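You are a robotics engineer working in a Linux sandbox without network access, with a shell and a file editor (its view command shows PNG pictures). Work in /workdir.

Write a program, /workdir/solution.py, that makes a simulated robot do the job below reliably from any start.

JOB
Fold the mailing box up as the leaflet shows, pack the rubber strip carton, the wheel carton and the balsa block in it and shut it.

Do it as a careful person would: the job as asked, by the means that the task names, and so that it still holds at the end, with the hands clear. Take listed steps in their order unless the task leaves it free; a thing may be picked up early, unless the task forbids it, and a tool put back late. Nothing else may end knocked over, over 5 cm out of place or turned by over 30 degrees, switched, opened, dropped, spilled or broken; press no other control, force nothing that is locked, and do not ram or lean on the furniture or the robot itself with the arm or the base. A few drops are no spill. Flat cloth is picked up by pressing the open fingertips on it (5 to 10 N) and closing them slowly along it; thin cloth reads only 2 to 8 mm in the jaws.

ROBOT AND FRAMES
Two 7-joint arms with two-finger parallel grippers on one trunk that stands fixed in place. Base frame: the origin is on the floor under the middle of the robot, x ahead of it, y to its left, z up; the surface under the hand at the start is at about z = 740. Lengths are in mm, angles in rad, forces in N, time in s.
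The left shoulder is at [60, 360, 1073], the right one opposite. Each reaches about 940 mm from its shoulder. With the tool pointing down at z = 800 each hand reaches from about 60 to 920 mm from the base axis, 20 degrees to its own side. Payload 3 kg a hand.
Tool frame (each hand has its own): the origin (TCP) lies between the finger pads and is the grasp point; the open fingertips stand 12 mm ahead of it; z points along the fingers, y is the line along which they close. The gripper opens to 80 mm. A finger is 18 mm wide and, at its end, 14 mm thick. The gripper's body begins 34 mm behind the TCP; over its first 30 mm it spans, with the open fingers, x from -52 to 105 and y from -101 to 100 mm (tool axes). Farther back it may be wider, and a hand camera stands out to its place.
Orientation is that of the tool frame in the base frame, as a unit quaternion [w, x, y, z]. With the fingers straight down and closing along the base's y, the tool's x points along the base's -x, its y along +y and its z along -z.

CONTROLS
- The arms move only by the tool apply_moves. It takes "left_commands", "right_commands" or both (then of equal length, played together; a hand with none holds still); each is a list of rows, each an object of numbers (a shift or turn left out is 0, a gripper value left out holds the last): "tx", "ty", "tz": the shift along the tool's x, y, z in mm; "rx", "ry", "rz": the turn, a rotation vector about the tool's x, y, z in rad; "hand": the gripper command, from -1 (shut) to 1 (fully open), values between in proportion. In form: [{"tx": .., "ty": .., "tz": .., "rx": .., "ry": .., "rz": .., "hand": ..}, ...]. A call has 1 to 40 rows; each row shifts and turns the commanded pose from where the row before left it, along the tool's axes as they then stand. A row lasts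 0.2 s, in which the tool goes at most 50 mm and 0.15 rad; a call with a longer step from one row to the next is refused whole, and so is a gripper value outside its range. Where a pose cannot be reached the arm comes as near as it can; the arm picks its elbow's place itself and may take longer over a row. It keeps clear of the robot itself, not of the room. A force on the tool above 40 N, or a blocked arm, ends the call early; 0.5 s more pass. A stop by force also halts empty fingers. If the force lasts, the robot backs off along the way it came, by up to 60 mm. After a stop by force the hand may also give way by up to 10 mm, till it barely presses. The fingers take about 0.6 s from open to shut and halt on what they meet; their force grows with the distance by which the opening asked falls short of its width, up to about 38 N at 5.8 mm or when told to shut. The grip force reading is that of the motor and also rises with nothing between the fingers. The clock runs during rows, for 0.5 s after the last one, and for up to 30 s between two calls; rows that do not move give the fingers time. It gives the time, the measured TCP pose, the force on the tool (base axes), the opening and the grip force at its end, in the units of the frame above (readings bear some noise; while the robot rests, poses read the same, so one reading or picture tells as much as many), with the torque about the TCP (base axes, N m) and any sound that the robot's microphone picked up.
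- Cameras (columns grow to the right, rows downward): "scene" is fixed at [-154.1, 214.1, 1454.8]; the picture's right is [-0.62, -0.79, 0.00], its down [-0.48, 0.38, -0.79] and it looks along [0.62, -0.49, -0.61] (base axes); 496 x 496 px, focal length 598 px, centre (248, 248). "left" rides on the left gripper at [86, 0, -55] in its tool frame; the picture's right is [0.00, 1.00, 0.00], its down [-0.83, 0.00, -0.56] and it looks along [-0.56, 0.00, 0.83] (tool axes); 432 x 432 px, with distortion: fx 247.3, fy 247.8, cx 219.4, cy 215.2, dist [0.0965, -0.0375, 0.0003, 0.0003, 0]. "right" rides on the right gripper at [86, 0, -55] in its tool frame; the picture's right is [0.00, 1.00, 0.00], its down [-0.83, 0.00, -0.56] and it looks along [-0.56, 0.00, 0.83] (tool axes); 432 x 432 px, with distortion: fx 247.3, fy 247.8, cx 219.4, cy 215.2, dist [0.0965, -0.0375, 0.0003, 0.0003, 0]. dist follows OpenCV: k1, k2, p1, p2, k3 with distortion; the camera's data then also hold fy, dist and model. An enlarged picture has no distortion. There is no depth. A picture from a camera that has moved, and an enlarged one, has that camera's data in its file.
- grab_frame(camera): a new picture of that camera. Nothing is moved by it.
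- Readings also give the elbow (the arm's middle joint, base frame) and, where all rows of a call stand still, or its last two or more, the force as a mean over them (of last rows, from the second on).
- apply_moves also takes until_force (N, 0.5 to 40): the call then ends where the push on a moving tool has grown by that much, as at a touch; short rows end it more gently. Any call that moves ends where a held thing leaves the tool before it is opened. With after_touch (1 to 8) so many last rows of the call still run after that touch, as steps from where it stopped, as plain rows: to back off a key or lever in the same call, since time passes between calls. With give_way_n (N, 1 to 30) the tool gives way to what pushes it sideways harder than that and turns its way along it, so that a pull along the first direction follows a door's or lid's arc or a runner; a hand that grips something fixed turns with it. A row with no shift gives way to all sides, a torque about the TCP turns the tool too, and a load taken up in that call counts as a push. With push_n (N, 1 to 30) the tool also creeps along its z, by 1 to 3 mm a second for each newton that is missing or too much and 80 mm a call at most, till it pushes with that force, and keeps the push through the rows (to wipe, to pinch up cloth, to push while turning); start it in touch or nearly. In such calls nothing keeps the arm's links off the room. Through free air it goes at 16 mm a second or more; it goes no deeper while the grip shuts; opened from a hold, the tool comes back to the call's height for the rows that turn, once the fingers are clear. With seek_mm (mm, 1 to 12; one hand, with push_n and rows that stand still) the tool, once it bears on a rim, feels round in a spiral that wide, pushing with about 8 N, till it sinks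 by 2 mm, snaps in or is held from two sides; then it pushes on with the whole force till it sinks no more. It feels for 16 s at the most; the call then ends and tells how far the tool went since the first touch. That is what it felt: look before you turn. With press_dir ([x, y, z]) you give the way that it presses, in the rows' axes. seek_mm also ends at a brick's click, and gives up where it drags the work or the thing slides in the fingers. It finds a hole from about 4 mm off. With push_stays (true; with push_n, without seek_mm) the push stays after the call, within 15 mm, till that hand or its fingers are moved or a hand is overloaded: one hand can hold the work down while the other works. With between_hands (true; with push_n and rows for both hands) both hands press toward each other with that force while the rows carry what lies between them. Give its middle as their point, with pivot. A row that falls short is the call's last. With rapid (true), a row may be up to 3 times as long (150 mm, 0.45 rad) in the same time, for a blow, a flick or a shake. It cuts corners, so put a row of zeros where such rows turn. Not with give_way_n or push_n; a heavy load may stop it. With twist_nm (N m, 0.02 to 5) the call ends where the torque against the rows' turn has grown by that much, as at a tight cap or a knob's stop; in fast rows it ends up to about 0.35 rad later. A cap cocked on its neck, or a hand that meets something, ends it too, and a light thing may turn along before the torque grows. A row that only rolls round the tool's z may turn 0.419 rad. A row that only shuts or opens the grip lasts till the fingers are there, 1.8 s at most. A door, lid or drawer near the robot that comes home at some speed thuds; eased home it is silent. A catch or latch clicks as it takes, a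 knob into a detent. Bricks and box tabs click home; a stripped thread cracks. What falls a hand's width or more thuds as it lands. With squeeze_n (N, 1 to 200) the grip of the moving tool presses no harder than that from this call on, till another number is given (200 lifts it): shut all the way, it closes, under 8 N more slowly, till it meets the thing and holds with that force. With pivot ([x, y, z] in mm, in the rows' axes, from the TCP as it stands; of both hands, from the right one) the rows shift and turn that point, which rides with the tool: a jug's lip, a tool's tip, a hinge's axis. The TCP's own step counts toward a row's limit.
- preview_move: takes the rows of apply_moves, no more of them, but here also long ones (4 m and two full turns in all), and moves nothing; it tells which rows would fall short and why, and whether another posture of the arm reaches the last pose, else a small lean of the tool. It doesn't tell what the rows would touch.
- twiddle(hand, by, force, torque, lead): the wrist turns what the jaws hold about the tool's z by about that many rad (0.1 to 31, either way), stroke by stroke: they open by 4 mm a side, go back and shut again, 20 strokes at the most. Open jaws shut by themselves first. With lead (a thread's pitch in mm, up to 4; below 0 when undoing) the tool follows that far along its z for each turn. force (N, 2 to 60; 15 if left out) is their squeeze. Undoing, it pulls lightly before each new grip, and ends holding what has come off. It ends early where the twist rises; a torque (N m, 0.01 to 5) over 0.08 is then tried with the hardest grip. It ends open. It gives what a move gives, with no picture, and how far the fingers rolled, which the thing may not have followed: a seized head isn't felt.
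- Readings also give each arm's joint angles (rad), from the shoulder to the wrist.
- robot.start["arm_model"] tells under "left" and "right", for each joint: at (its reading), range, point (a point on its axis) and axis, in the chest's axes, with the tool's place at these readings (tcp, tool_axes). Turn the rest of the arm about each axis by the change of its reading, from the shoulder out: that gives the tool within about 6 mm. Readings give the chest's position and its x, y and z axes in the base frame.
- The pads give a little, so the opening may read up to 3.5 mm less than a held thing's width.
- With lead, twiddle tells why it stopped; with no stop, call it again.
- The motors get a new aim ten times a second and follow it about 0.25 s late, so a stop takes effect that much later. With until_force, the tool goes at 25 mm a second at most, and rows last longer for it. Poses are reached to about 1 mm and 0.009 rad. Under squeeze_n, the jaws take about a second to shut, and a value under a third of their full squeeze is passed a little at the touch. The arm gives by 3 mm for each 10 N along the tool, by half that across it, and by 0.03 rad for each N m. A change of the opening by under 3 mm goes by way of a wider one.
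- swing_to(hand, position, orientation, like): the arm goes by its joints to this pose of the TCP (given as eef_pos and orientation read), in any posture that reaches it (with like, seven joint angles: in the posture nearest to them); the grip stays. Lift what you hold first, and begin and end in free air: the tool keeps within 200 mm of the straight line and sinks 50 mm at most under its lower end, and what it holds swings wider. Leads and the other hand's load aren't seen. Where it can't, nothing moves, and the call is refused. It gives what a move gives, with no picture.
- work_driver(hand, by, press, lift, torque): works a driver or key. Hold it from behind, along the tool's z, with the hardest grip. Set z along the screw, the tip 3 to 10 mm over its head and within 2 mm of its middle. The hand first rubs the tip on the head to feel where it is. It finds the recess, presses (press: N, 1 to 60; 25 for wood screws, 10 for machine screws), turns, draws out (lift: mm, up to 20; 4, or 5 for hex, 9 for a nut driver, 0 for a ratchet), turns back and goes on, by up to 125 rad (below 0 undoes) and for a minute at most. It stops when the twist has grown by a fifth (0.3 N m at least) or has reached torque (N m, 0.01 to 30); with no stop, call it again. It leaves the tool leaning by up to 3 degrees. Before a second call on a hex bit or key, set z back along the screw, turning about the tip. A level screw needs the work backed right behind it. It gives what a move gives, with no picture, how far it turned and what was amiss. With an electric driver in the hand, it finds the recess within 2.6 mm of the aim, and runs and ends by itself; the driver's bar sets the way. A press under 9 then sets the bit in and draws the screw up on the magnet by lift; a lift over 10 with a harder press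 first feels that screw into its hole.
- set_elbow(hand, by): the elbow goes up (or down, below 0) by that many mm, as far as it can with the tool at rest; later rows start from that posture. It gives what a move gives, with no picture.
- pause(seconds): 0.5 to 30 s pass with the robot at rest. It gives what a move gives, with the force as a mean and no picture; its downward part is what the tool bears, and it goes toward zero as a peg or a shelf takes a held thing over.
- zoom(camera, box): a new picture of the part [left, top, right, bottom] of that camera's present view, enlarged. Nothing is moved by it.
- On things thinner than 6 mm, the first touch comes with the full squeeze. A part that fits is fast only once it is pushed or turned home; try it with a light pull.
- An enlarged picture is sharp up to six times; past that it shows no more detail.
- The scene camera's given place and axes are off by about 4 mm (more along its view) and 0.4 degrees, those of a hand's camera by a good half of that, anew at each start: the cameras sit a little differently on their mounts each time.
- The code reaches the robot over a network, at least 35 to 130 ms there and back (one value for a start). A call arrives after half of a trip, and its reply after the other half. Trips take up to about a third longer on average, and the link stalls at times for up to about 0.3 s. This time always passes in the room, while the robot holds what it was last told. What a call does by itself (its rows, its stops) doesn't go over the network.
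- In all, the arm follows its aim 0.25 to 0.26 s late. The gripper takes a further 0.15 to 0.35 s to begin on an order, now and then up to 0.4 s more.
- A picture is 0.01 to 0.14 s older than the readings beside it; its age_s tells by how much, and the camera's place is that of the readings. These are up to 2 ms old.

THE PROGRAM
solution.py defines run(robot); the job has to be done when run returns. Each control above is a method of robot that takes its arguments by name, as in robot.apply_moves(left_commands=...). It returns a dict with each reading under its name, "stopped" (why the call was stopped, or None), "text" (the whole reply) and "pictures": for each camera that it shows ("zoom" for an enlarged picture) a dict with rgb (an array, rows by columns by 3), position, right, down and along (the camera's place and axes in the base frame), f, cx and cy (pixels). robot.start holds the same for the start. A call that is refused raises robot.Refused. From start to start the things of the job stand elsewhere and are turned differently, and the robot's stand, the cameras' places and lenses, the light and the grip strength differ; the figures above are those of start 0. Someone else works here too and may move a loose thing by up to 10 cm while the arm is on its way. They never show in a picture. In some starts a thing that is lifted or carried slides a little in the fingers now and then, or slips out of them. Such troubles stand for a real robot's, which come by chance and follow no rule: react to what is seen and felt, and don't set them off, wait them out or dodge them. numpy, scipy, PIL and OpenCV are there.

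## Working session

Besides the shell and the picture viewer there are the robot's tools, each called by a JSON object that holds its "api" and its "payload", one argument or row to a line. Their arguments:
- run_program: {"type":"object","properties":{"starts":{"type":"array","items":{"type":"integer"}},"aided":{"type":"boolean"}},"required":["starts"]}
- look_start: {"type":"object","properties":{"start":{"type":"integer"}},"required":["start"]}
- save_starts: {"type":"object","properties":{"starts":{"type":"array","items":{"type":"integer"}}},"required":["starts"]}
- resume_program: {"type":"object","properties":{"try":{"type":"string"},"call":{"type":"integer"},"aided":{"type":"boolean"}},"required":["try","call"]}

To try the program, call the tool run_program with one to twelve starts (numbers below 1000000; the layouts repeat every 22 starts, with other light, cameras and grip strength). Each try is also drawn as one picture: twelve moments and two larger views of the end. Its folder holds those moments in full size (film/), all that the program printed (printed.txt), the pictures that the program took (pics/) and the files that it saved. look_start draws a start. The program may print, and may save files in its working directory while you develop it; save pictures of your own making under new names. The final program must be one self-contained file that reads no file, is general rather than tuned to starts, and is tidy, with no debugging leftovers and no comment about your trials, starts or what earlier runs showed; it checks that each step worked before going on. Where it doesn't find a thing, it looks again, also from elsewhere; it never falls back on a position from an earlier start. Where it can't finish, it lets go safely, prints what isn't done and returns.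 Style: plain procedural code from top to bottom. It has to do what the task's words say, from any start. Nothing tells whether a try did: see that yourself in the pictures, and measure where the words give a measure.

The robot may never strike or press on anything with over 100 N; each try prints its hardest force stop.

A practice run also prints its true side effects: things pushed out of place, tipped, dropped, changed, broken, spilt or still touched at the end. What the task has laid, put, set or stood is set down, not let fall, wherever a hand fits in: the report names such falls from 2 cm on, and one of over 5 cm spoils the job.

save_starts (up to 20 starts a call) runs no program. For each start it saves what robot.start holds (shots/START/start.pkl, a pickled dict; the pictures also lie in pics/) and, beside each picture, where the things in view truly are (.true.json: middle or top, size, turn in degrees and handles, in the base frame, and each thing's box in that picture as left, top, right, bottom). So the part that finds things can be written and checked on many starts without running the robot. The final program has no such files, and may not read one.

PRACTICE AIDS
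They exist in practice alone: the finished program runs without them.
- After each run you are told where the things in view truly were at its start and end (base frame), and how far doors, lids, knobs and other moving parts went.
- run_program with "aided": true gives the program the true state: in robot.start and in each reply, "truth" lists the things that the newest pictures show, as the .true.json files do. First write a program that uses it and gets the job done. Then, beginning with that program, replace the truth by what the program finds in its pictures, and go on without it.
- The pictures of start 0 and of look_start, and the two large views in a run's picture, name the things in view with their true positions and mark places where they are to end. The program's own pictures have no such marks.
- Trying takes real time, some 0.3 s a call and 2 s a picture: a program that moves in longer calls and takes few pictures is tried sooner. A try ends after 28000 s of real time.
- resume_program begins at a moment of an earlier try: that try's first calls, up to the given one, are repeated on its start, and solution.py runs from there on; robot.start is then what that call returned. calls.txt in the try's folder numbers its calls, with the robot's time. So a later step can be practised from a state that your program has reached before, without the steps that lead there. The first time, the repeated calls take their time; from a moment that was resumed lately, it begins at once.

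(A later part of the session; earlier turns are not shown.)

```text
truly, at the start (base frame, mm): mailing box middle [481.0, 175.0, 741.0], turned -1.0 degrees; rubber strip carton middle [535.0, -67.0, 754.0], turned -123.0 degrees; mailing box inside top [481.0, 177.0, 743.0], turned -1.0 degrees; wheel carton middle [304.0, -21.0, 753.0], turned 163.0 degrees; balsa block middle [542.0, -167.0, 752.0], turned 14.0 degrees; grey sock middle [695.0, -366.0, 749.0], its own corners (two of the hem, then the upper outer ends) [[588.0, -267.0, 750.0], [657.0, -420.0, 750.0], [832.0, -431.0, 750.0], [832.0, -374.0, 752.0]], the middle of its top edge [672.0, -348.0, 746.0], 100% lying open; mailing box right lid wing middle [594.0, 374.0, 741.0], turned to 0.0 degrees (shut 90.0, open 0.0); mailing box lid middle [485.0, 374.0, 741.0], turned to 0.0 degrees (shut 90.0, open 0.0); mailing box back wall middle [483.0, 277.0, 741.0], turned to -0.0 degrees (shut 90.0, open 0.0); mailing box right back ear middle [602.0, 274.0, 741.0], turned to 0.0 degrees (shut 90.0, open 0.0); wooden tray middle [705.0, -395.0, 755.0], turned -90.0 degrees; polishing cloth middle [393.0, -311.0, 754.0], its own corners [[282.0, -238.0, 755.0], [308.0, -325.0, 741.0], [508.0, -332.0, 741.0], [452.0, -223.0, 741.0]], 38% lying open; mailing box lid flap middle [486.0, 466.0, 741.0], turned to 0.0 degrees (shut 90.0, open 0.0); mailing box right side middle [600.0, 173.0, 741.0], turned to 0.0 degrees (shut 90.0, open 0.0); mailing box left lid wing middle [376.0, 379.0, 741.0], turned to 0.0 degrees (shut 90.0, open 0.0); mailing box inner wall middle [477.0, 22.0, 741.0], turned to 0.0 degrees (shut 90.0, open 0.0)
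truly, at the end (base frame, mm): mailing box middle [448.0, 178.0, 741.0], turned 10.0 degrees; rubber strip carton middle [440.0, 220.0, 757.0], turned -170.0 degrees; mailing box inside top [447.0, 180.0, 743.0], turned 10.0 degrees; wheel carton middle [408.0, 152.0, 756.0], turned 101.0 degrees; balsa block middle [542.0, -167.0, 752.0], turned 14.0 degrees; propeller unit middle [561.0, 650.0, 771.0], turned -90.0 degrees; dust cover middle [387.0, -512.0, 760.0], its own corners [[469.0, -440.0, 743.0], [496.0, -522.0, 741.0], [281.0, -551.0, 743.0], [407.0, -434.0, 741.0]], 25% lying open; mailing box lid flap middle [400.0, 464.0, 742.0], turned to 0.1 degrees (shut 90.0, open 0.0); thumb nut middle [625.0, 622.0, 751.0], turned 90.0 degrees; wing pylon middle [625.0, 678.0, 756.0], turned -90.0 degrees; fuselage middle [643.0, 800.0, 797.0], turned -90.0 degrees; wing strut middle [687.0, 650.0, 775.0], turned -90.0 degrees; tail fin middle [692.0, 614.0, 770.0], turned -90.0 degrees; wing strut middle [687.0, 686.0, 775.0], turned -90.0 degrees; mailing box right lid wing middle [522.0, 394.0, 742.0], turned to 0.2 degrees (shut 90.0, open 0.0); mailing box lid middle [415.0, 374.0, 742.0], turned to -0.0 degrees (shut 90.0, open 0.0)
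truly, parts that move: mailing box right lid wing turns from 90 (shut) to 0 (open) degrees: 0 at the start, 0 to 0.2 on the way, 0.2 at the end; mailing box lid turns from 90 (shut) to 0 (open) degrees: 0 at the start, -0.2 to 0.3 on the way, -0 at the end; mailing box back wall turns from 90 (shut) to 0 (open) degrees: -0 at the start, -0.4 to 0.2 on the way, 0 at the end; mailing box right back ear turns from 90 (shut) to 0 (open) degrees: 0 at the start, -22.3 to 159.9 on the way, 95.1 at the end; mailing box lid flap turns from 90 (shut) to 0 (open) degrees: 0 at the start, 0 to 0.1 on the way, 0.1 at the end; mailing box right side turns from 90 (shut) to 0 (open) degrees: 0 at the start, 0 to 144 on the way, 90 at the end; mailing box left lid wing turns from 90 (shut) to 0 (open) degrees: 0 at the start, 0 to 0.1 on the way, 0.1 at the end; mailing box inner wall turns from 90 (shut) to 0 (open) degrees: 0 at the start, -1.5 to 109.1 on the way, 98.5 at the end
[298] pack the balsa block: the fingers met something beside the balsa block
[311] pack the balsa block: the fingers met something beside the balsa block
[325] pack the balsa block: the fingers met something beside the balsa block
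[343] pack the balsa block: the fingers met something beside the balsa block
[356] pack the balsa block: the fingers met something beside the balsa block
[374] pack the balsa block: the fingers met something beside the balsa block
[388] pack the balsa block: the fingers met something beside the balsa block
[406] pack the balsa block: the fingers met something beside the balsa block
[420] pack the balsa block: the fingers met something beside the balsa block
[431] pack the balsa block: the fingers met something beside the balsa block
[434] Not done: pack the balsa block, crease the left wing, crease the right wing, crease the flap, shut the lid
t 877.5 LS89 RS90 LF90 RF90 LB95 RB95 FW89 WT80 IW98

start 56: the program ran to its end; ended at 559 s after 582 calls; force stops 0; side effects: none; picture: runs/079_start56/film.png
truly, at the start (base frame, mm): mailing box middle [489.0, -255.0, 741.0], turned 20.0 degrees; rubber strip carton middle [512.0, -609.0, 754.0], turned 177.0 degrees; mailing box inside top [488.0, -254.0, 743.0], turned 20.0 degrees; wheel carton middle [618.0, -506.0, 753.0], turned 86.0 degrees; balsa block middle [342.0, -562.0, 752.0], turned -109.0 degrees; mailing box left front ear middle [413.0, -394.0, 741.0], turned to -0.0 degrees (shut 90.0, open 0.0); mailing box left side middle [377.0, -296.0, 741.0], turned to 0.0 degrees (shut 90.0, open 0.0); mailing box right lid wing middle [522.0, -29.0, 741.0], turned to 0.0 degrees (shut 90.0, open 0.0); mailing box right back ear middle [565.0, -119.0, 741.0], turned to 0.0 degrees (shut 90.0, open 0.0); tail fin middle [692.0, 164.0, 770.0], turned -90.0 degrees; thumb nut middle [625.0, 172.0, 751.0], turned 90.0 degrees; wing strut middle [687.0, 200.0, 775.0], turned -90.0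 degrees; mailing box front wall middle [524.0, -351.0, 741.0], turned to -0.0 degrees (shut 90.0, open 0.0); mailing box left back ear middle [342.0, -201.0, 741.0], turned to 0.0 degrees (shut 90.0, open 0.0); mailing box wall top middle [533.0, -375.0, 741.0], turned to -0.0 degrees (shut 90.0, open 0.0); mailing box inner wall middle [542.0, -399.0, 741.0], turned to 0.0 degrees (shut 90.0, open 0.0)
truly, at the end (base frame, mm): mailing box middle [439.0, -244.0, 741.0], turned 32.0 degrees; rubber strip carton middle [512.0, -609.0, 754.0], turned 177.0 degrees; mailing box inside top [438.0, -243.0, 743.0], turned 32.0 degrees; wheel carton middle [618.0, -506.0, 753.0], turned 86.0 degrees; balsa block middle [342.0, -562.0, 752.0], turned -109.0 degrees; mailing box left side middle [354.0, -297.0, 764.0], turned to 81.8 degrees (shut 90.0, open 0.0); mailing box left front ear middle [419.0, -347.0, 768.0], turned to 87.1 degrees (shut 90.0, open 0.0); mailing box right back ear middle [463.0, -143.0, 767.0], turned to 96.3 degrees (shut 90.0, open 0.0); mailing box right side middle [523.0, -192.0, 764.0], turned to 83.3 degrees (shut 90.0, open 0.0); mailing box front wall middle [493.0, -331.0, 742.0], turned to 0.1 degrees (shut 90.0, open 0.0); mailing box wall top middle [506.0, -352.0, 742.0], turned to 0.4 degrees (shut 90.0, open 0.0); mailing box right front ear middle [539.0, -272.0, 767.0], turned to 88.3 degrees (shut 90.0, open 0.0); mailing box back wall middle [385.0, -158.0, 741.0], turned to 0.0 degrees (shut 90.0, open 0.0); mailing box inner wall middle [520.0, -374.0, 742.0], turned to -0.0 degrees (shut 90.0, open 0.0); mailing box right lid wing middle [425.0, -16.0, 742.0], turned to 0.2 degrees (shut 90.0, open 0.0); mailing box lid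 middle [334.0, -76.0, 741.0], turned to -0.0 degrees (shut 90.0, open 0.0)
truly, parts that move: mailing box left front ear turns from 90 (shut) to 0 (open) degrees: -0 at the start, -17.5 to 148.5 on the way, 87.1 at the end; mailing box left side turns from 90 (shut) to 0 (open) degrees: 0 at the start, 0 to 142.2 on the way, 81.8 at the end; mailing box right lid wing turns from 90 (shut) to 0 (open) degrees: 0 at the start, 0 to 0.2 on the way, 0.2 at the end; mailing box right back ear turns from 90 (shut) to 0 (open) degrees: 0 at the start, -10.9 to 161.6 on the way, 96.3 at the end; mailing box front wall turns from 90 (shut) to 0 (open) degrees: -0 at the start, -0.1 to 0.1 on the way, 0.1 at the end; mailing box left back ear turns from 90 (shut) to 0 (open) degrees: 0 at the start, -17.5 to 160.6 on the way, 95.5 at the end; mailing box wall top turns from 90 (shut) to 0 (open) degrees: -0 at the start, -0 to 0.4 on the way, 0.4 at the end; mailing box inner wall turns from 90 (shut) to 0 (open) degrees: 0 at the start, 0 to 0 on the way, -0 at the end
[206] roll in the front wall: the right hand fell short
[227] roll in the front wall: the right hand fell short
[247] roll in the front wall: the right hand fell short
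[270] roll in the front wall: the right hand fell short
[290] roll in the front wall: the right hand fell short
[342] roll in the front wall: the right hand has no way up
[390] roll in the front wall: the right hand has no way up
[438] roll in the front wall: the right hand has no way up
[486] roll in the front wall: the right hand has no way up
[534] roll in the front wall: the right hand has no way up
[582] withdraw the hands: the right hand has no way up
[582] Not done: roll in the front wall, pack the rubber strip carton, pack the wheel carton, pack the balsa block, crease the left wing,
t 544.4 LS82 RS83 LF87 RF88 LB96 RB96

start 60: the program ran to its end; ended at 863 s after 464 calls; force stops 0; side effects: none; picture: runs/079_start60/film.png
truly, at the start (base frame, mm): mailing box middle [522.0, 160.0, 741.0], turned 37.0 degrees; rubber strip carton middle [836.0, 184.0, 754.0], turned -172.0 degrees; mailing box inside top [521.0, 162.0, 743.0], turned 37.0 degrees; wheel carton middle [767.0, 80.0, 753.0], turned -11.0 degrees; balsa block middle [729.0, -65.0, 752.0], turned -156.0 degrees; mailing box right back ear middle [555.0, 313.0, 741.0], turned to 0.0 degrees (shut 90.0, open 0.0); mailing box right lid wing middle [486.0, 386.0, 741.0], turned to 0.0 degrees (shut 90.0, open 0.0); mailing box right side middle [617.0, 233.0, 741.0], turned to 0.0 degrees (shut 90.0, open 0.0); box leaflet middle [738.0, 488.0, 873.0], turned -27.0 degrees; mailing box back wall middle [460.0, 241.0, 741.0], turned to -0.0 degrees (shut 90.0, open 0.0); mailing box lid middle [401.0, 318.0, 741.0], turned to 0.0 degrees (shut 90.0, open 0.0); mailing box left front ear middle [491.0, 5.0, 741.0], turned to -0.0 degrees (shut 90.0, open 0.0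); mailing box right front ear middle [680.0, 150.0, 741.0], turned to -0.0 degrees (shut 90.0, open 0.0); mailing box lid flap middle [345.0, 391.0, 741.0], turned to 0.0 degrees (shut 90.0, open 0.0); mailing box left side middle [427.0, 88.0, 741.0], turned to 0.0 degrees (shut 90.0, open 0.0); mailing box front wall middle [584.0, 79.0, 741.0], turned to -0.0 degrees (shut 90.0, open 0.0)
truly, at the end (base frame, mm): mailing box inside top [615.0, 67.0, 743.0], turned 20.0 degrees; tail fin middle [444.0, 676.0, 770.0], turned -45.0 degrees; wing strut middle [415.0, 698.0, 775.0], turned -45.0 degrees; propeller unit middle [326.0, 609.0, 771.0], turned -45.0 degrees; wing strut middle [390.0, 723.0, 775.0], turned -45.0 degrees; thumb nut middle [391.0, 634.0, 751.0], turned 135.0 degrees; wing pylon middle [351.0, 674.0, 756.0], turned -45.0 degrees; fuselage middle [278.0, 773.0, 797.0], turned -45.0 degrees; box leaflet middle [738.0, 488.0, 873.0], turned -27.0 degrees
truly, parts that move: mailing box right back ear turns from 90 (shut) to 0 (open) degrees: 0 at the start, -17.6 to 158.6 on the way, 94.4 at the end; mailing box right lid wing turns from 90 (shut) to 0 (open) degrees: 0 at the start, 0 to 166.3 on the way, 98.4 at the end; mailing box right side turns from 90 (shut) to 0 (open) degrees: 0 at the start, 0 to 142.3 on the way, 89.7 at the end; mailing box back wall turns from 90 (shut) to 0 (open) degrees: -0 at the start, -0.2 to 87.4 on the way, 87.4 at the end; mailing box lid turns from 90 (shut) to 0 (open) degrees: 0 at the start, -0.2 to 95.2 on the way, 95.2 at the end; mailing box left front ear turns from 90 (shut) to 0 (open) degrees: -0 at the start, -17.4 to 150.8 on the way, 89.6 at the end; mailing box right front ear turns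 from 90 (shut) to 0 (open) degrees: -0 at the start, -17.6 to 148 on the way, 89.6 at the end; mailing box lid flap turns from 90 (shut) to 0 (open) degrees: 0 at the start, 0 to 103.1 on the way, 84.4 at the end
[464] The box is packed and shut.
t 863.2 LS90 RS90 LF90 RF90 LB89 RB94 FW89 WT81 IW98 BW87 LID95 LW97 RW98 FL84

start 61: the program ran to its end; ended at 876 s after 478 calls; force stops 0; side effects: none; picture: runs/079_start61/film.png
truly, at the start (base frame, mm): mailing box middle [615.0, 152.0, 741.0], turned 84.0 degrees; rubber strip carton middle [898.0, 109.0, 754.0], turned 123.0 degrees; mailing box inside top [613.0, 152.0, 743.0], turned 84.0 degrees; wheel carton middle [690.0, -63.0, 753.0], turned -153.0 degrees; balsa block middle [818.0, -98.0, 752.0], turned -44.0 degrees; mailing box back wall middle [514.0, 163.0, 741.0], turned to -0.0 degrees (shut 90.0, open 0.0); mailing box lid middle [418.0, 174.0, 741.0], turned to 0.0 degrees (shut 90.0, open 0.0); mailing box right lid wing middle [427.0, 283.0, 741.0], turned to 0.0 degrees (shut 90.0, open 0.0); mailing box right back ear middle [528.0, 281.0, 741.0], turned to 0.0 degrees (shut 90.0, open 0.0); mailing box left back ear middle [501.0, 45.0, 741.0], turned to 0.0 degrees (shut 90.0, open 0.0); mailing box left side middle [602.0, 34.0, 741.0], turned to 0.0 degrees (shut 90.0, open 0.0); mailing box lid flap middle [326.0, 184.0, 741.0], turned to 0.0 degrees (shut 90.0, open 0.0); mailing box left lid wing middle [403.0, 66.0, 741.0], turned to 0.0 degrees (shut 90.0, open 0.0); mailing box right side middle [628.0, 271.0, 741.0], turned to 0.0 degrees (shut 90.0, open 0.0); mailing box left front ear middle [705.0, 22.0, 741.0], turned to -0.0 degrees (shut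 90.0, open 0.0); mailing box front wall middle [716.0, 141.0, 741.0], turned to -0.0 degrees (shut 90.0, open 0.0)
truly, at the end (base frame, mm): mailing box inside top [607.0, -18.0, 743.0], turned 28.0 degrees; wing strut middle [415.0, 627.0, 775.0], turned -45.0 degrees; tail fin middle [444.0, 605.0, 770.0], turned -45.0 degrees; wing strut middle [390.0, 653.0, 775.0], turned -45.0 degrees; thumb nut middle [391.0, 564.0, 751.0], turned 135.0 degrees; propeller unit middle [326.0, 538.0, 771.0], turned -45.0 degrees; wing pylon middle [351.0, 603.0, 756.0], turned -45.0 degrees; fuselage middle [278.0, 703.0, 797.0], turned -45.0 degrees
truly, parts that move: mailing box back wall turns from 90 (shut) to 0 (open) degrees: -0 at the start, -0.1 to 87.4 on the way, 87.3 at the end; mailing box lid turns from 90 (shut) to 0 (open) degrees: 0 at the start, -0.2 to 94.6 on the way, 94.6 at the end; mailing box right lid wing turns from 90 (shut) to 0 (open) degrees: 0 at the start, 0 to 166.3 on the way, 98.4 at the end; mailing box right back ear turns from 90 (shut) to 0 (open) degrees: 0 at the start, -17.1 to 159.8 on the way, 89.4 at the end; mailing box left back ear turns from 90 (shut) to 0 (open) degrees: 0 at the start, -16.4 to 161.6 on the way, 89.4 at the end; mailing box left side turns from 90 (shut) to 0 (open) degrees: 0 at the start, 0 to 141.9 on the way, 89.7 at the end; mailing box lid flap turns from 90 (shut) to 0 (open) degrees: 0 at the start, 0 to 100 on the way, 85 at the end; mailing box left lid wing turns from 90 (shut) to 0 (open) degrees: 0 at the start, 0 to 166.2 on the way, 97.8 at the end
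[478] The box is packed and shut.
t 875.7 LS90 RS90 LF90 RF90 LB89 RB89 FW89 WT81 IW98 BW87 LID95 LW98 RW98 FL85

start 42: the program ran to its end; ended at 844 s after 432 calls; force stops 0; side effects: none; picture: runs/079_start42/film.png
truly, at the start (base frame, mm): mailing box middle [564.0, -282.0, 741.0], turned 1.0 degrees; rubber strip carton middle [636.0, -536.0, 754.0], turned -111.0 degrees; mailing box inside top [564.0, -280.0, 743.0], turned 1.0 degrees; wheel carton middle [543.0, -567.0, 753.0], turned 154.0 degrees; balsa block middle [398.0, -425.0, 752.0], turned 125.0 degrees; mailing box left lid wing middle [451.0, -82.0, 741.0], turned to 0.0 degrees (shut 90.0, open 0.0); mailing box lid middle [560.0, -83.0, 741.0], turned to 0.0 degrees (shut 90.0, open 0.0); mailing box lid flap middle [559.0, 9.0, 741.0], turned to 0.0 degrees (shut 90.0, open 0.0); mailing box left back ear middle [443.0, -182.0, 741.0], turned to 0.0 degrees (shut 90.0, open 0.0); mailing box back wall middle [562.0, -180.0, 741.0], turned to -0.0 degrees (shut 90.0, open 0.0); mailing box left front ear middle [446.0, -388.0, 741.0], turned to -0.0 degrees (shut 90.0, open 0.0); mailing box right lid wing middle [669.0, -79.0, 741.0], turned to 0.0 degrees (shut 90.0, open 0.0); mailing box inner wall middle [566.0, -435.0, 741.0], turned to 0.0 degrees (shut 90.0, open 0.0); mailing box wall top middle [566.0, -409.0, 741.0], turned to -0.0 degrees (shut 90.0, open 0.0); mailing box front wall middle [565.0, -383.0, 741.0], turned to -0.0 degrees (shut 90.0, open 0.0); mailing box left side middle [444.0, -284.0, 741.0], turned to 0.0 degrees (shut 90.0, open 0.0)
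truly, at the end (base frame, mm): mailing box inside top [479.0, -265.0, 743.0], turned 1.0 degrees; polishing cloth middle [443.0, -761.0, 754.0], its own corners [[332.0, -688.0, 755.0], [358.0, -775.0, 741.0], [558.0, -782.0, 741.0], [502.0, -673.0, 741.0]], 38% lying open; mailing box wall top middle [480.0, -343.0, 787.0], turned to 81.3 degrees (shut 90.0, open 0.0); mailing box front wall middle [480.0, -346.0, 764.0], turned to 89.4 degrees (shut 90.0, open 0.0); mailing box inner wall middle [480.0, -339.0, 765.0], turned to 97.7 degrees (shut 90.0, open 0.0); mailing box lid flap middle [480.0, -335.0, 763.0], turned to 85.0 degrees (shut 90.0, open 0.0)
truly, parts that move: mailing box left lid wing turns from 90 (shut) to 0 (open) degrees: 0 at the start, 0 to 167.6 on the way, 99.2 at the end; mailing box lid turns from 90 (shut) to 0 (open) degrees: 0 at the start, -0.2 to 94.6 on the way, 94.6 at the end; mailing box lid flap turns from 90 (shut) to 0 (open) degrees: 0 at the start, 0 to 107.3 on the way, 85 at the end; mailing box left back ear turns from 90 (shut) to 0 (open) degrees: 0 at the start, -3.9 to 159.6 on the way, 89.4 at the end; mailing box back wall turns from 90 (shut) to 0 (open) degrees: -0 at the start, -0.1 to 87.5 on the way, 87.3 at the end; mailing box left front ear turns from 90 (shut) to 0 (open) degrees: -0 at the start, -3.9 to 150.2 on the way, 89.6 at the end; mailing box right lid wing turns from 90 (shut) to 0 (open) degrees: 0 at the start, 0 to 165.2 on the way, 97.9 at the end; mailing box inner wall turns from 90 (shut) to 0 (open) degrees: 0 at the start, -1.4 to 108.7 on the way, 97.7 at the end
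[432] The box is packed and shut.
t 844.3 LS90 RS90 LF90 RF90 LB89 RB89 FW89 WT81 IW98 BW87 LID95 LW99 RW98 FL85

start 37: the program ran to its end; ended at 853 s after 468 calls; force stops 0; side effects: none; picture: runs/079_start37/film.png
truly, at the start (base frame, mm): mailing box middle [576.0, 118.0, 741.0], turned 67.0 degrees; rubber strip carton middle [838.0, -14.0, 754.0], turned 171.0 degrees; mailing box inside top [574.0, 118.0, 743.0], turned 67.0 degrees; wheel carton middle [832.0, 123.0, 753.0], turned -59.0 degrees; balsa block middle [661.0, -175.0, 752.0], turned -10.0 degrees; mailing box back wall middle [482.0, 158.0, 741.0], turned to -0.0 degrees (shut 90.0, open 0.0); mailing box right back ear middle [530.0, 267.0, 741.0], turned to 0.0 degrees (shut 90.0, open 0.0); mailing box right lid wing middle [434.0, 297.0, 741.0], turned to 0.0 degrees (shut 90.0, open 0.0); mailing box lid middle [394.0, 196.0, 741.0], turned to 0.0 degrees (shut 90.0, open 0.0); mailing box right side middle [623.0, 227.0, 741.0], turned to 0.0 degrees (shut 90.0, open 0.0); mailing box lid flap middle [309.0, 232.0, 741.0], turned to 0.0 degrees (shut 90.0, open 0.0); mailing box left lid wing middle [348.0, 96.0, 741.0], turned to 0.0 degrees (shut 90.0, open 0.0); mailing box left back ear middle [436.0, 48.0, 741.0], turned to 0.0 degrees (shut 90.0, open 0.0); mailing box left front ear middle [625.0, -33.0, 741.0], turned to -0.0 degrees (shut 90.0, open 0.0); mailing box left side middle [529.0, 8.0, 741.0], turned to 0.0 degrees (shut 90.0, open 0.0); mailing box front wall middle [669.0, 78.0, 741.0], turned to -0.0 degrees (shut 90.0, open 0.0)
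truly, at the end (base frame, mm): mailing box middle [607.0, -15.0, 741.0], turned 29.0 degrees; mailing box inside top [606.0, -14.0, 743.0], turned 29.0 degrees; wing strut middle [415.0, 627.0, 775.0], turned -45.0 degrees; tail fin middle [444.0, 605.0, 770.0], turned -45.0 degrees; wing strut middle [390.0, 653.0, 775.0], turned -45.0 degrees; thumb nut middle [391.0, 564.0, 751.0], turned 135.0 degrees; propeller unit middle [326.0, 538.0, 771.0], turned -45.0 degrees; wing pylon middle [351.0, 603.0, 756.0], turned -45.0 degrees; fuselage middle [278.0, 703.0, 797.0], turned -45.0 degrees
truly, parts that move: mailing box back wall turns from 90 (shut) to 0 (open) degrees: -0 at the start, -0.4 to 87.4 on the way, 87.3 at the end; mailing box right back ear turns from 90 (shut) to 0 (open) degrees: 0 at the start, -17.2 to 162.9 on the way, 89.4 at the end; mailing box right lid wing turns from 90 (shut) to 0 (open) degrees: 0 at the start, 0 to 163.7 on the way, 96.9 at the end; mailing box lid turns from 90 (shut) to 0 (open) degrees: 0 at the start, -0.2 to 94.6 on the way, 94.6 at the end; mailing box right side turns from 90 (shut) to 0 (open) degrees: 0 at the start, 0 to 142.2 on the way, 90.2 at the end; mailing box lid flap turns from 90 (shut) to 0 (open) degrees: 0 at the start, 0 to 101.4 on the way, 84.9 at the end; mailing box left lid wing turns from 90 (shut) to 0 (open) degrees: 0 at the start, 0 to 164.6 on the way, 97.3 at the end; mailing box left back ear turns from 90 (shut) to 0 (open) degrees: 0 at the start, -19.7 to 159.7 on the way, 89.4 at the end
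[468] The box is packed and shut.
t 853.0 LS90 RS90 LF90 RF90 LB89 RB89 FW89 WT82 IW98 BW87 LID95 LW97 RW97 FL85

start 32: the program ran to its end; ended at 862 s after 459 calls; force stops 0; side effects: none; picture: runs/079_start32/film.png
truly, at the start (base frame, mm): mailing box middle [545.0, -247.0, 741.0], turned 6.0 degrees; rubber strip carton middle [636.0, -514.0, 754.0], turned -114.0 degrees; mailing box inside top [545.0, -245.0, 743.0], turned 6.0 degrees; wheel carton middle [530.0, -509.0, 753.0], turned 99.0 degrees; balsa block middle [429.0, -513.0, 752.0], turned -158.0 degrees; mailing box right back ear middle [653.0, -134.0, 741.0], turned to 0.0 degrees (shut 90.0, open 0.0); mailing box back wall middle [535.0, -145.0, 741.0], turned to -0.0 degrees (shut 90.0, open 0.0); mailing box right lid wing middle [634.0, -36.0, 741.0], turned to 0.0 degrees (shut 90.0, open 0.0); mailing box lid middle [525.0, -49.0, 741.0], turned to 0.0 degrees (shut 90.0, open 0.0); mailing box right side middle [664.0, -235.0, 741.0], turned to 0.0 degrees (shut 90.0, open 0.0); mailing box lid flap middle [516.0, 42.0, 741.0], turned to 0.0 degrees (shut 90.0, open 0.0); mailing box left back ear middle [417.0, -158.0, 741.0], turned to 0.0 degrees (shut 90.0, open 0.0); mailing box left lid wing middle [417.0, -57.0, 741.0], turned to 0.0 degrees (shut 90.0, open 0.0); mailing box left side middle [426.0, -258.0, 741.0], turned to 0.0 degrees (shut 90.0, open 0.0); mailing box left front ear middle [437.0, -362.0, 741.0], turned to -0.0 degrees (shut 90.0, open 0.0); mailing box front wall middle [555.0, -348.0, 741.0], turned to -0.0 degrees (shut 90.0, open 0.0)
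truly, at the end (base frame, mm): mailing box inside top [433.0, -266.0, 743.0], turned 1.0 degrees; polishing cloth middle [443.0, -761.0, 754.0], its own corners [[332.0, -688.0, 755.0], [358.0, -775.0, 741.0], [558.0, -782.0, 741.0], [502.0, -673.0, 741.0]], 38% lying open; mailing box wall top middle [434.0, -344.0, 787.0], turned to 81.0 degrees (shut 90.0, open 0.0); mailing box front wall middle [434.0, -347.0, 764.0], turned to 89.4 degrees (shut 90.0, open 0.0); mailing box inner wall middle [434.0, -340.0, 765.0], turned to 98.0 degrees (shut 90.0, open 0.0); mailing box lid flap middle [434.0, -336.0, 763.0], turned to 85.1 degrees (shut 90.0, open 0.0)
truly, parts that move: mailing box right back ear turns from 90 (shut) to 0 (open) degrees: 0 at the start, -13.6 to 159.1 on the way, 89.6 at the end; mailing box back wall turns from 90 (shut) to 0 (open) degrees: -0 at the start, -0.2 to 87.9 on the way, 87.4 at the end; mailing box right lid wing turns from 90 (shut) to 0 (open) degrees: 0 at the start, 0 to 167.3 on the way, 99.1 at the end; mailing box lid turns from 90 (shut) to 0 (open) degrees: 0 at the start, -0.3 to 94.6 on the way, 94.6 at the end; mailing box right side turns from 90 (shut) to 0 (open) degrees: 0 at the start, 0 to 141 on the way, 88.7 at the end; mailing box lid flap turns from 90 (shut) to 0 (open) degrees: 0 at the start, -0.1 to 108.4 on the way, 85.1 at the end; mailing box left back ear turns from 90 (shut) to 0 (open) degrees: 0 at the start, -5.4 to 158.1 on the way, 89.4 at the end; mailing box left lid wing turns from 90 (shut) to 0 (open) degrees: 0 at the start, -0.1 to 167.4 on the way, 99.3 at the end
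[459] The box is packed and shut.
t 861.9 LS90 RS89 LF90 RF90 LB89 RB90 FW89 WT81 IW98 BW87 LID95 LW99 RW99 FL85

start 40: the program ran to its end; ended at 839 s after 460 calls; force stops 1, the hardest at 40 N; side effects: none; picture: runs/079_start40/film.png
truly, at the start (base frame, mm): mailing box middle [481.0, -321.0, 741.0], turned -12.0 degrees; rubber strip carton middle [644.0, -500.0, 754.0], turned 96.0 degrees; mailing box inside top [481.0, -319.0, 743.0], turned -12.0 degrees; wheel carton middle [350.0, -562.0, 753.0], turned -170.0 degrees; balsa block middle [571.0, -578.0, 752.0], turned 75.0 degrees; mailing box inner wall middle [448.0, -471.0, 741.0], turned to 0.0 degrees (shut 90.0, open 0.0); mailing box wall top middle [454.0, -446.0, 741.0], turned to -0.0 degrees (shut 90.0, open 0.0); mailing box lid flap middle [543.0, -37.0, 741.0], turned to 0.0 degrees (shut 90.0, open 0.0); mailing box front wall middle [459.0, -421.0, 741.0], turned to -0.0 degrees (shut 90.0, open 0.0); tail fin middle [742.0, 164.0, 770.0], turned -90.0 degrees; mailing box left front ear middle [343.0, -397.0, 741.0], turned to -0.0 degrees (shut 90.0, open 0.0); mailing box right lid wing middle [631.0, -148.0, 741.0], turned to 0.0 degrees (shut 90.0, open 0.0); thumb nut middle [675.0, 172.0, 751.0], turned 90.0 degrees; propeller unit middle [611.0, 200.0, 771.0], turned -90.0 degrees; wing strut middle [737.0, 200.0, 775.0], turned -90.0 degrees; mailing box lid middle [524.0, -127.0, 741.0], turned to 0.0 degrees (shut 90.0, open 0.0)
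truly, at the end (base frame, mm): mailing box middle [443.0, -267.0, 741.0], turned -11.0 degrees; mailing box inside top [444.0, -265.0, 743.0], turned -11.0 degrees; polishing cloth middle [443.0, -761.0, 754.0], its own corners [[332.0, -688.0, 755.0], [358.0, -775.0, 741.0], [558.0, -782.0, 741.0], [502.0, -673.0, 741.0]], 38% lying open; mailing box wall top middle [428.0, -342.0, 787.0], turned to 80.9 degrees (shut 90.0, open 0.0); mailing box front wall middle [428.0, -345.0, 764.0], turned to 89.4 degrees (shut 90.0, open 0.0); mailing box inner wall middle [429.0, -338.0, 765.0], turned to 98.0 degrees (shut 90.0, open 0.0); mailing box lid flap middle [430.0, -333.0, 763.0], turned to 85.0 degrees (shut 90.0, open 0.0)
truly, parts that move: mailing box inner wall turns from 90 (shut) to 0 (open) degrees: 0 at the start, -1.5 to 110.5 on the way, 98 at the end; mailing box wall top turns from 90 (shut) to 0 (open) degrees: -0 at the start, -0 to 98.3 on the way, 80.9 at the end; mailing box lid flap turns from 90 (shut) to 0 (open) degrees: 0 at the start, 0 to 107.1 on the way, 85 at the end; mailing box front wall turns from 90 (shut) to 0 (open) degrees: -0 at the start, -0 to 90.7 on the way, 89.4 at the end; mailing box left front ear turns from 90 (shut) to 0 (open) degrees: -0 at the start, -16.1 to 149.4 on the way, 89.6 at the end; mailing box right lid wing turns from 90 (shut) to 0 (open) degrees: 0 at the start, 0 to 165.3 on the way, 97.7 at the end; mailing box lid turns from 90 (shut) to 0 (open) degrees: 0 at the start, -0.2 to 94.6 on the way, 94.6 at the end; mailing box right front ear turns from 90 (shut) to 0 (open) degrees: -0 at the start, -21.5 to 151 on the way, 89.6 at the end
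[35] fold up the left side: the left hand did not get through: stopped in row 2 (right hand): the force on the tool passed its limit at
[460] The box is packed and shut.
t 839.0 LS90 RS90 LF90 RF90 LB89 RB90 FW89 WT81 IW98 BW87 LID95 LW99 RW98 FL85

start 52: the program ran to its end; ended at 784 s after 431 calls; force stops 0; side effects: none; picture: runs/079_start52/film.png
truly, at the start (base frame, mm): mailing box middle [570.0, 191.0, 741.0], turned 15.0 degrees; rubber strip carton middle [450.0, -222.0, 754.0], turned 86.0 degrees; mailing box inside top [570.0, 193.0, 743.0], turned 15.0 degrees; wheel carton middle [641.0, -182.0, 753.0], turned -121.0 degrees; balsa block middle [498.0, -122.0, 752.0], turned -174.0 degrees; polishing cloth middle [543.0, -361.0, 754.0], its own corners [[432.0, -288.0, 755.0], [458.0, -374.0, 741.0], [658.0, -382.0, 741.0], [602.0, -273.0, 741.0]], 38% lying open; mailing box back wall middle [545.0, 290.0, 741.0], turned to -0.0 degrees (shut 90.0, open 0.0); mailing box right back ear middle [660.0, 319.0, 741.0], turned to 0.0 degrees (shut 90.0, open 0.0); mailing box lid middle [520.0, 383.0, 741.0], turned to 0.0 degrees (shut 90.0, open 0.0); mailing box right lid wing middle [625.0, 414.0, 741.0], turned to 0.0 degrees (shut 90.0, open 0.0); mailing box right side middle [686.0, 221.0, 741.0], turned to 0.0 degrees (shut 90.0, open 0.0); mailing box left back ear middle [430.0, 259.0, 741.0], turned to 0.0 degrees (shut 90.0, open 0.0); mailing box left lid wing middle [414.0, 359.0, 741.0], turned to 0.0 degrees (shut 90.0, open 0.0); mailing box left side middle [455.0, 161.0, 741.0], turned to 0.0 degrees (shut 90.0, open 0.0); mailing box lid flap middle [497.0, 472.0, 741.0], turned to 0.0 degrees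 (shut 90.0, open 0.0); mailing box front wall middle [596.0, 93.0, 741.0], turned to -0.0 degrees (shut 90.0, open 0.0)
truly, at the end (base frame, mm): mailing box middle [509.0, -61.0, 741.0], turned 0.0 degrees; mailing box inside top [509.0, -59.0, 743.0], turned 0.0 degrees; dust cover middle [537.0, -562.0, 760.0], its own corners [[619.0, -490.0, 743.0], [646.0, -572.0, 741.0], [431.0, -601.0, 743.0], [557.0, -484.0, 741.0]], 25% lying open; propeller unit middle [711.0, 600.0, 771.0], turned -90.0 degrees; polishing cloth middle [543.0, -361.0, 754.0], its own corners [[432.0, -288.0, 755.0], [458.0, -374.0, 741.0], [658.0, -382.0, 741.0], [602.0, -273.0, 741.0]], 38% lying open
truly, parts that move: mailing box back wall turns from 90 (shut) to 0 (open) degrees: -0 at the start, -0.2 to 87.4 on the way, 87.4 at the end; mailing box right back ear turns from 90 (shut) to 0 (open) degrees: 0 at the start, -10.5 to 159.6 on the way, 89.4 at the end; mailing box lid turns from 90 (shut) to 0 (open) degrees: 0 at the start, -0.2 to 95.2 on the way, 95.2 at the end; mailing box right lid wing turns from 90 (shut) to 0 (open) degrees: 0 at the start, 0 to 162.9 on the way, 96.2 at the end; mailing box right side turns from 90 (shut) to 0 (open) degrees: 0 at the start, 0 to 139.5 on the way, 89.9 at the end; mailing box left back ear turns from 90 (shut) to 0 (open) degrees: 0 at the start, -17.5 to 160 on the way, 89.4 at the end; mailing box left lid wing turns from 90 (shut) to 0 (open) degrees: 0 at the start, 0 to 163.5 on the way, 96.4 at the end; mailing box left side turns from 90 (shut) to 0 (open) degrees: 0 at the start, 0 to 142.3 on the way, 89.7 at the end
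[431] The box is packed and shut.
t 783.6 LS90 RS90 LF90 RF90 LB89 RB89 FW89 WT81 IW98 BW87 LID95 LW96 RW96 FL84
```

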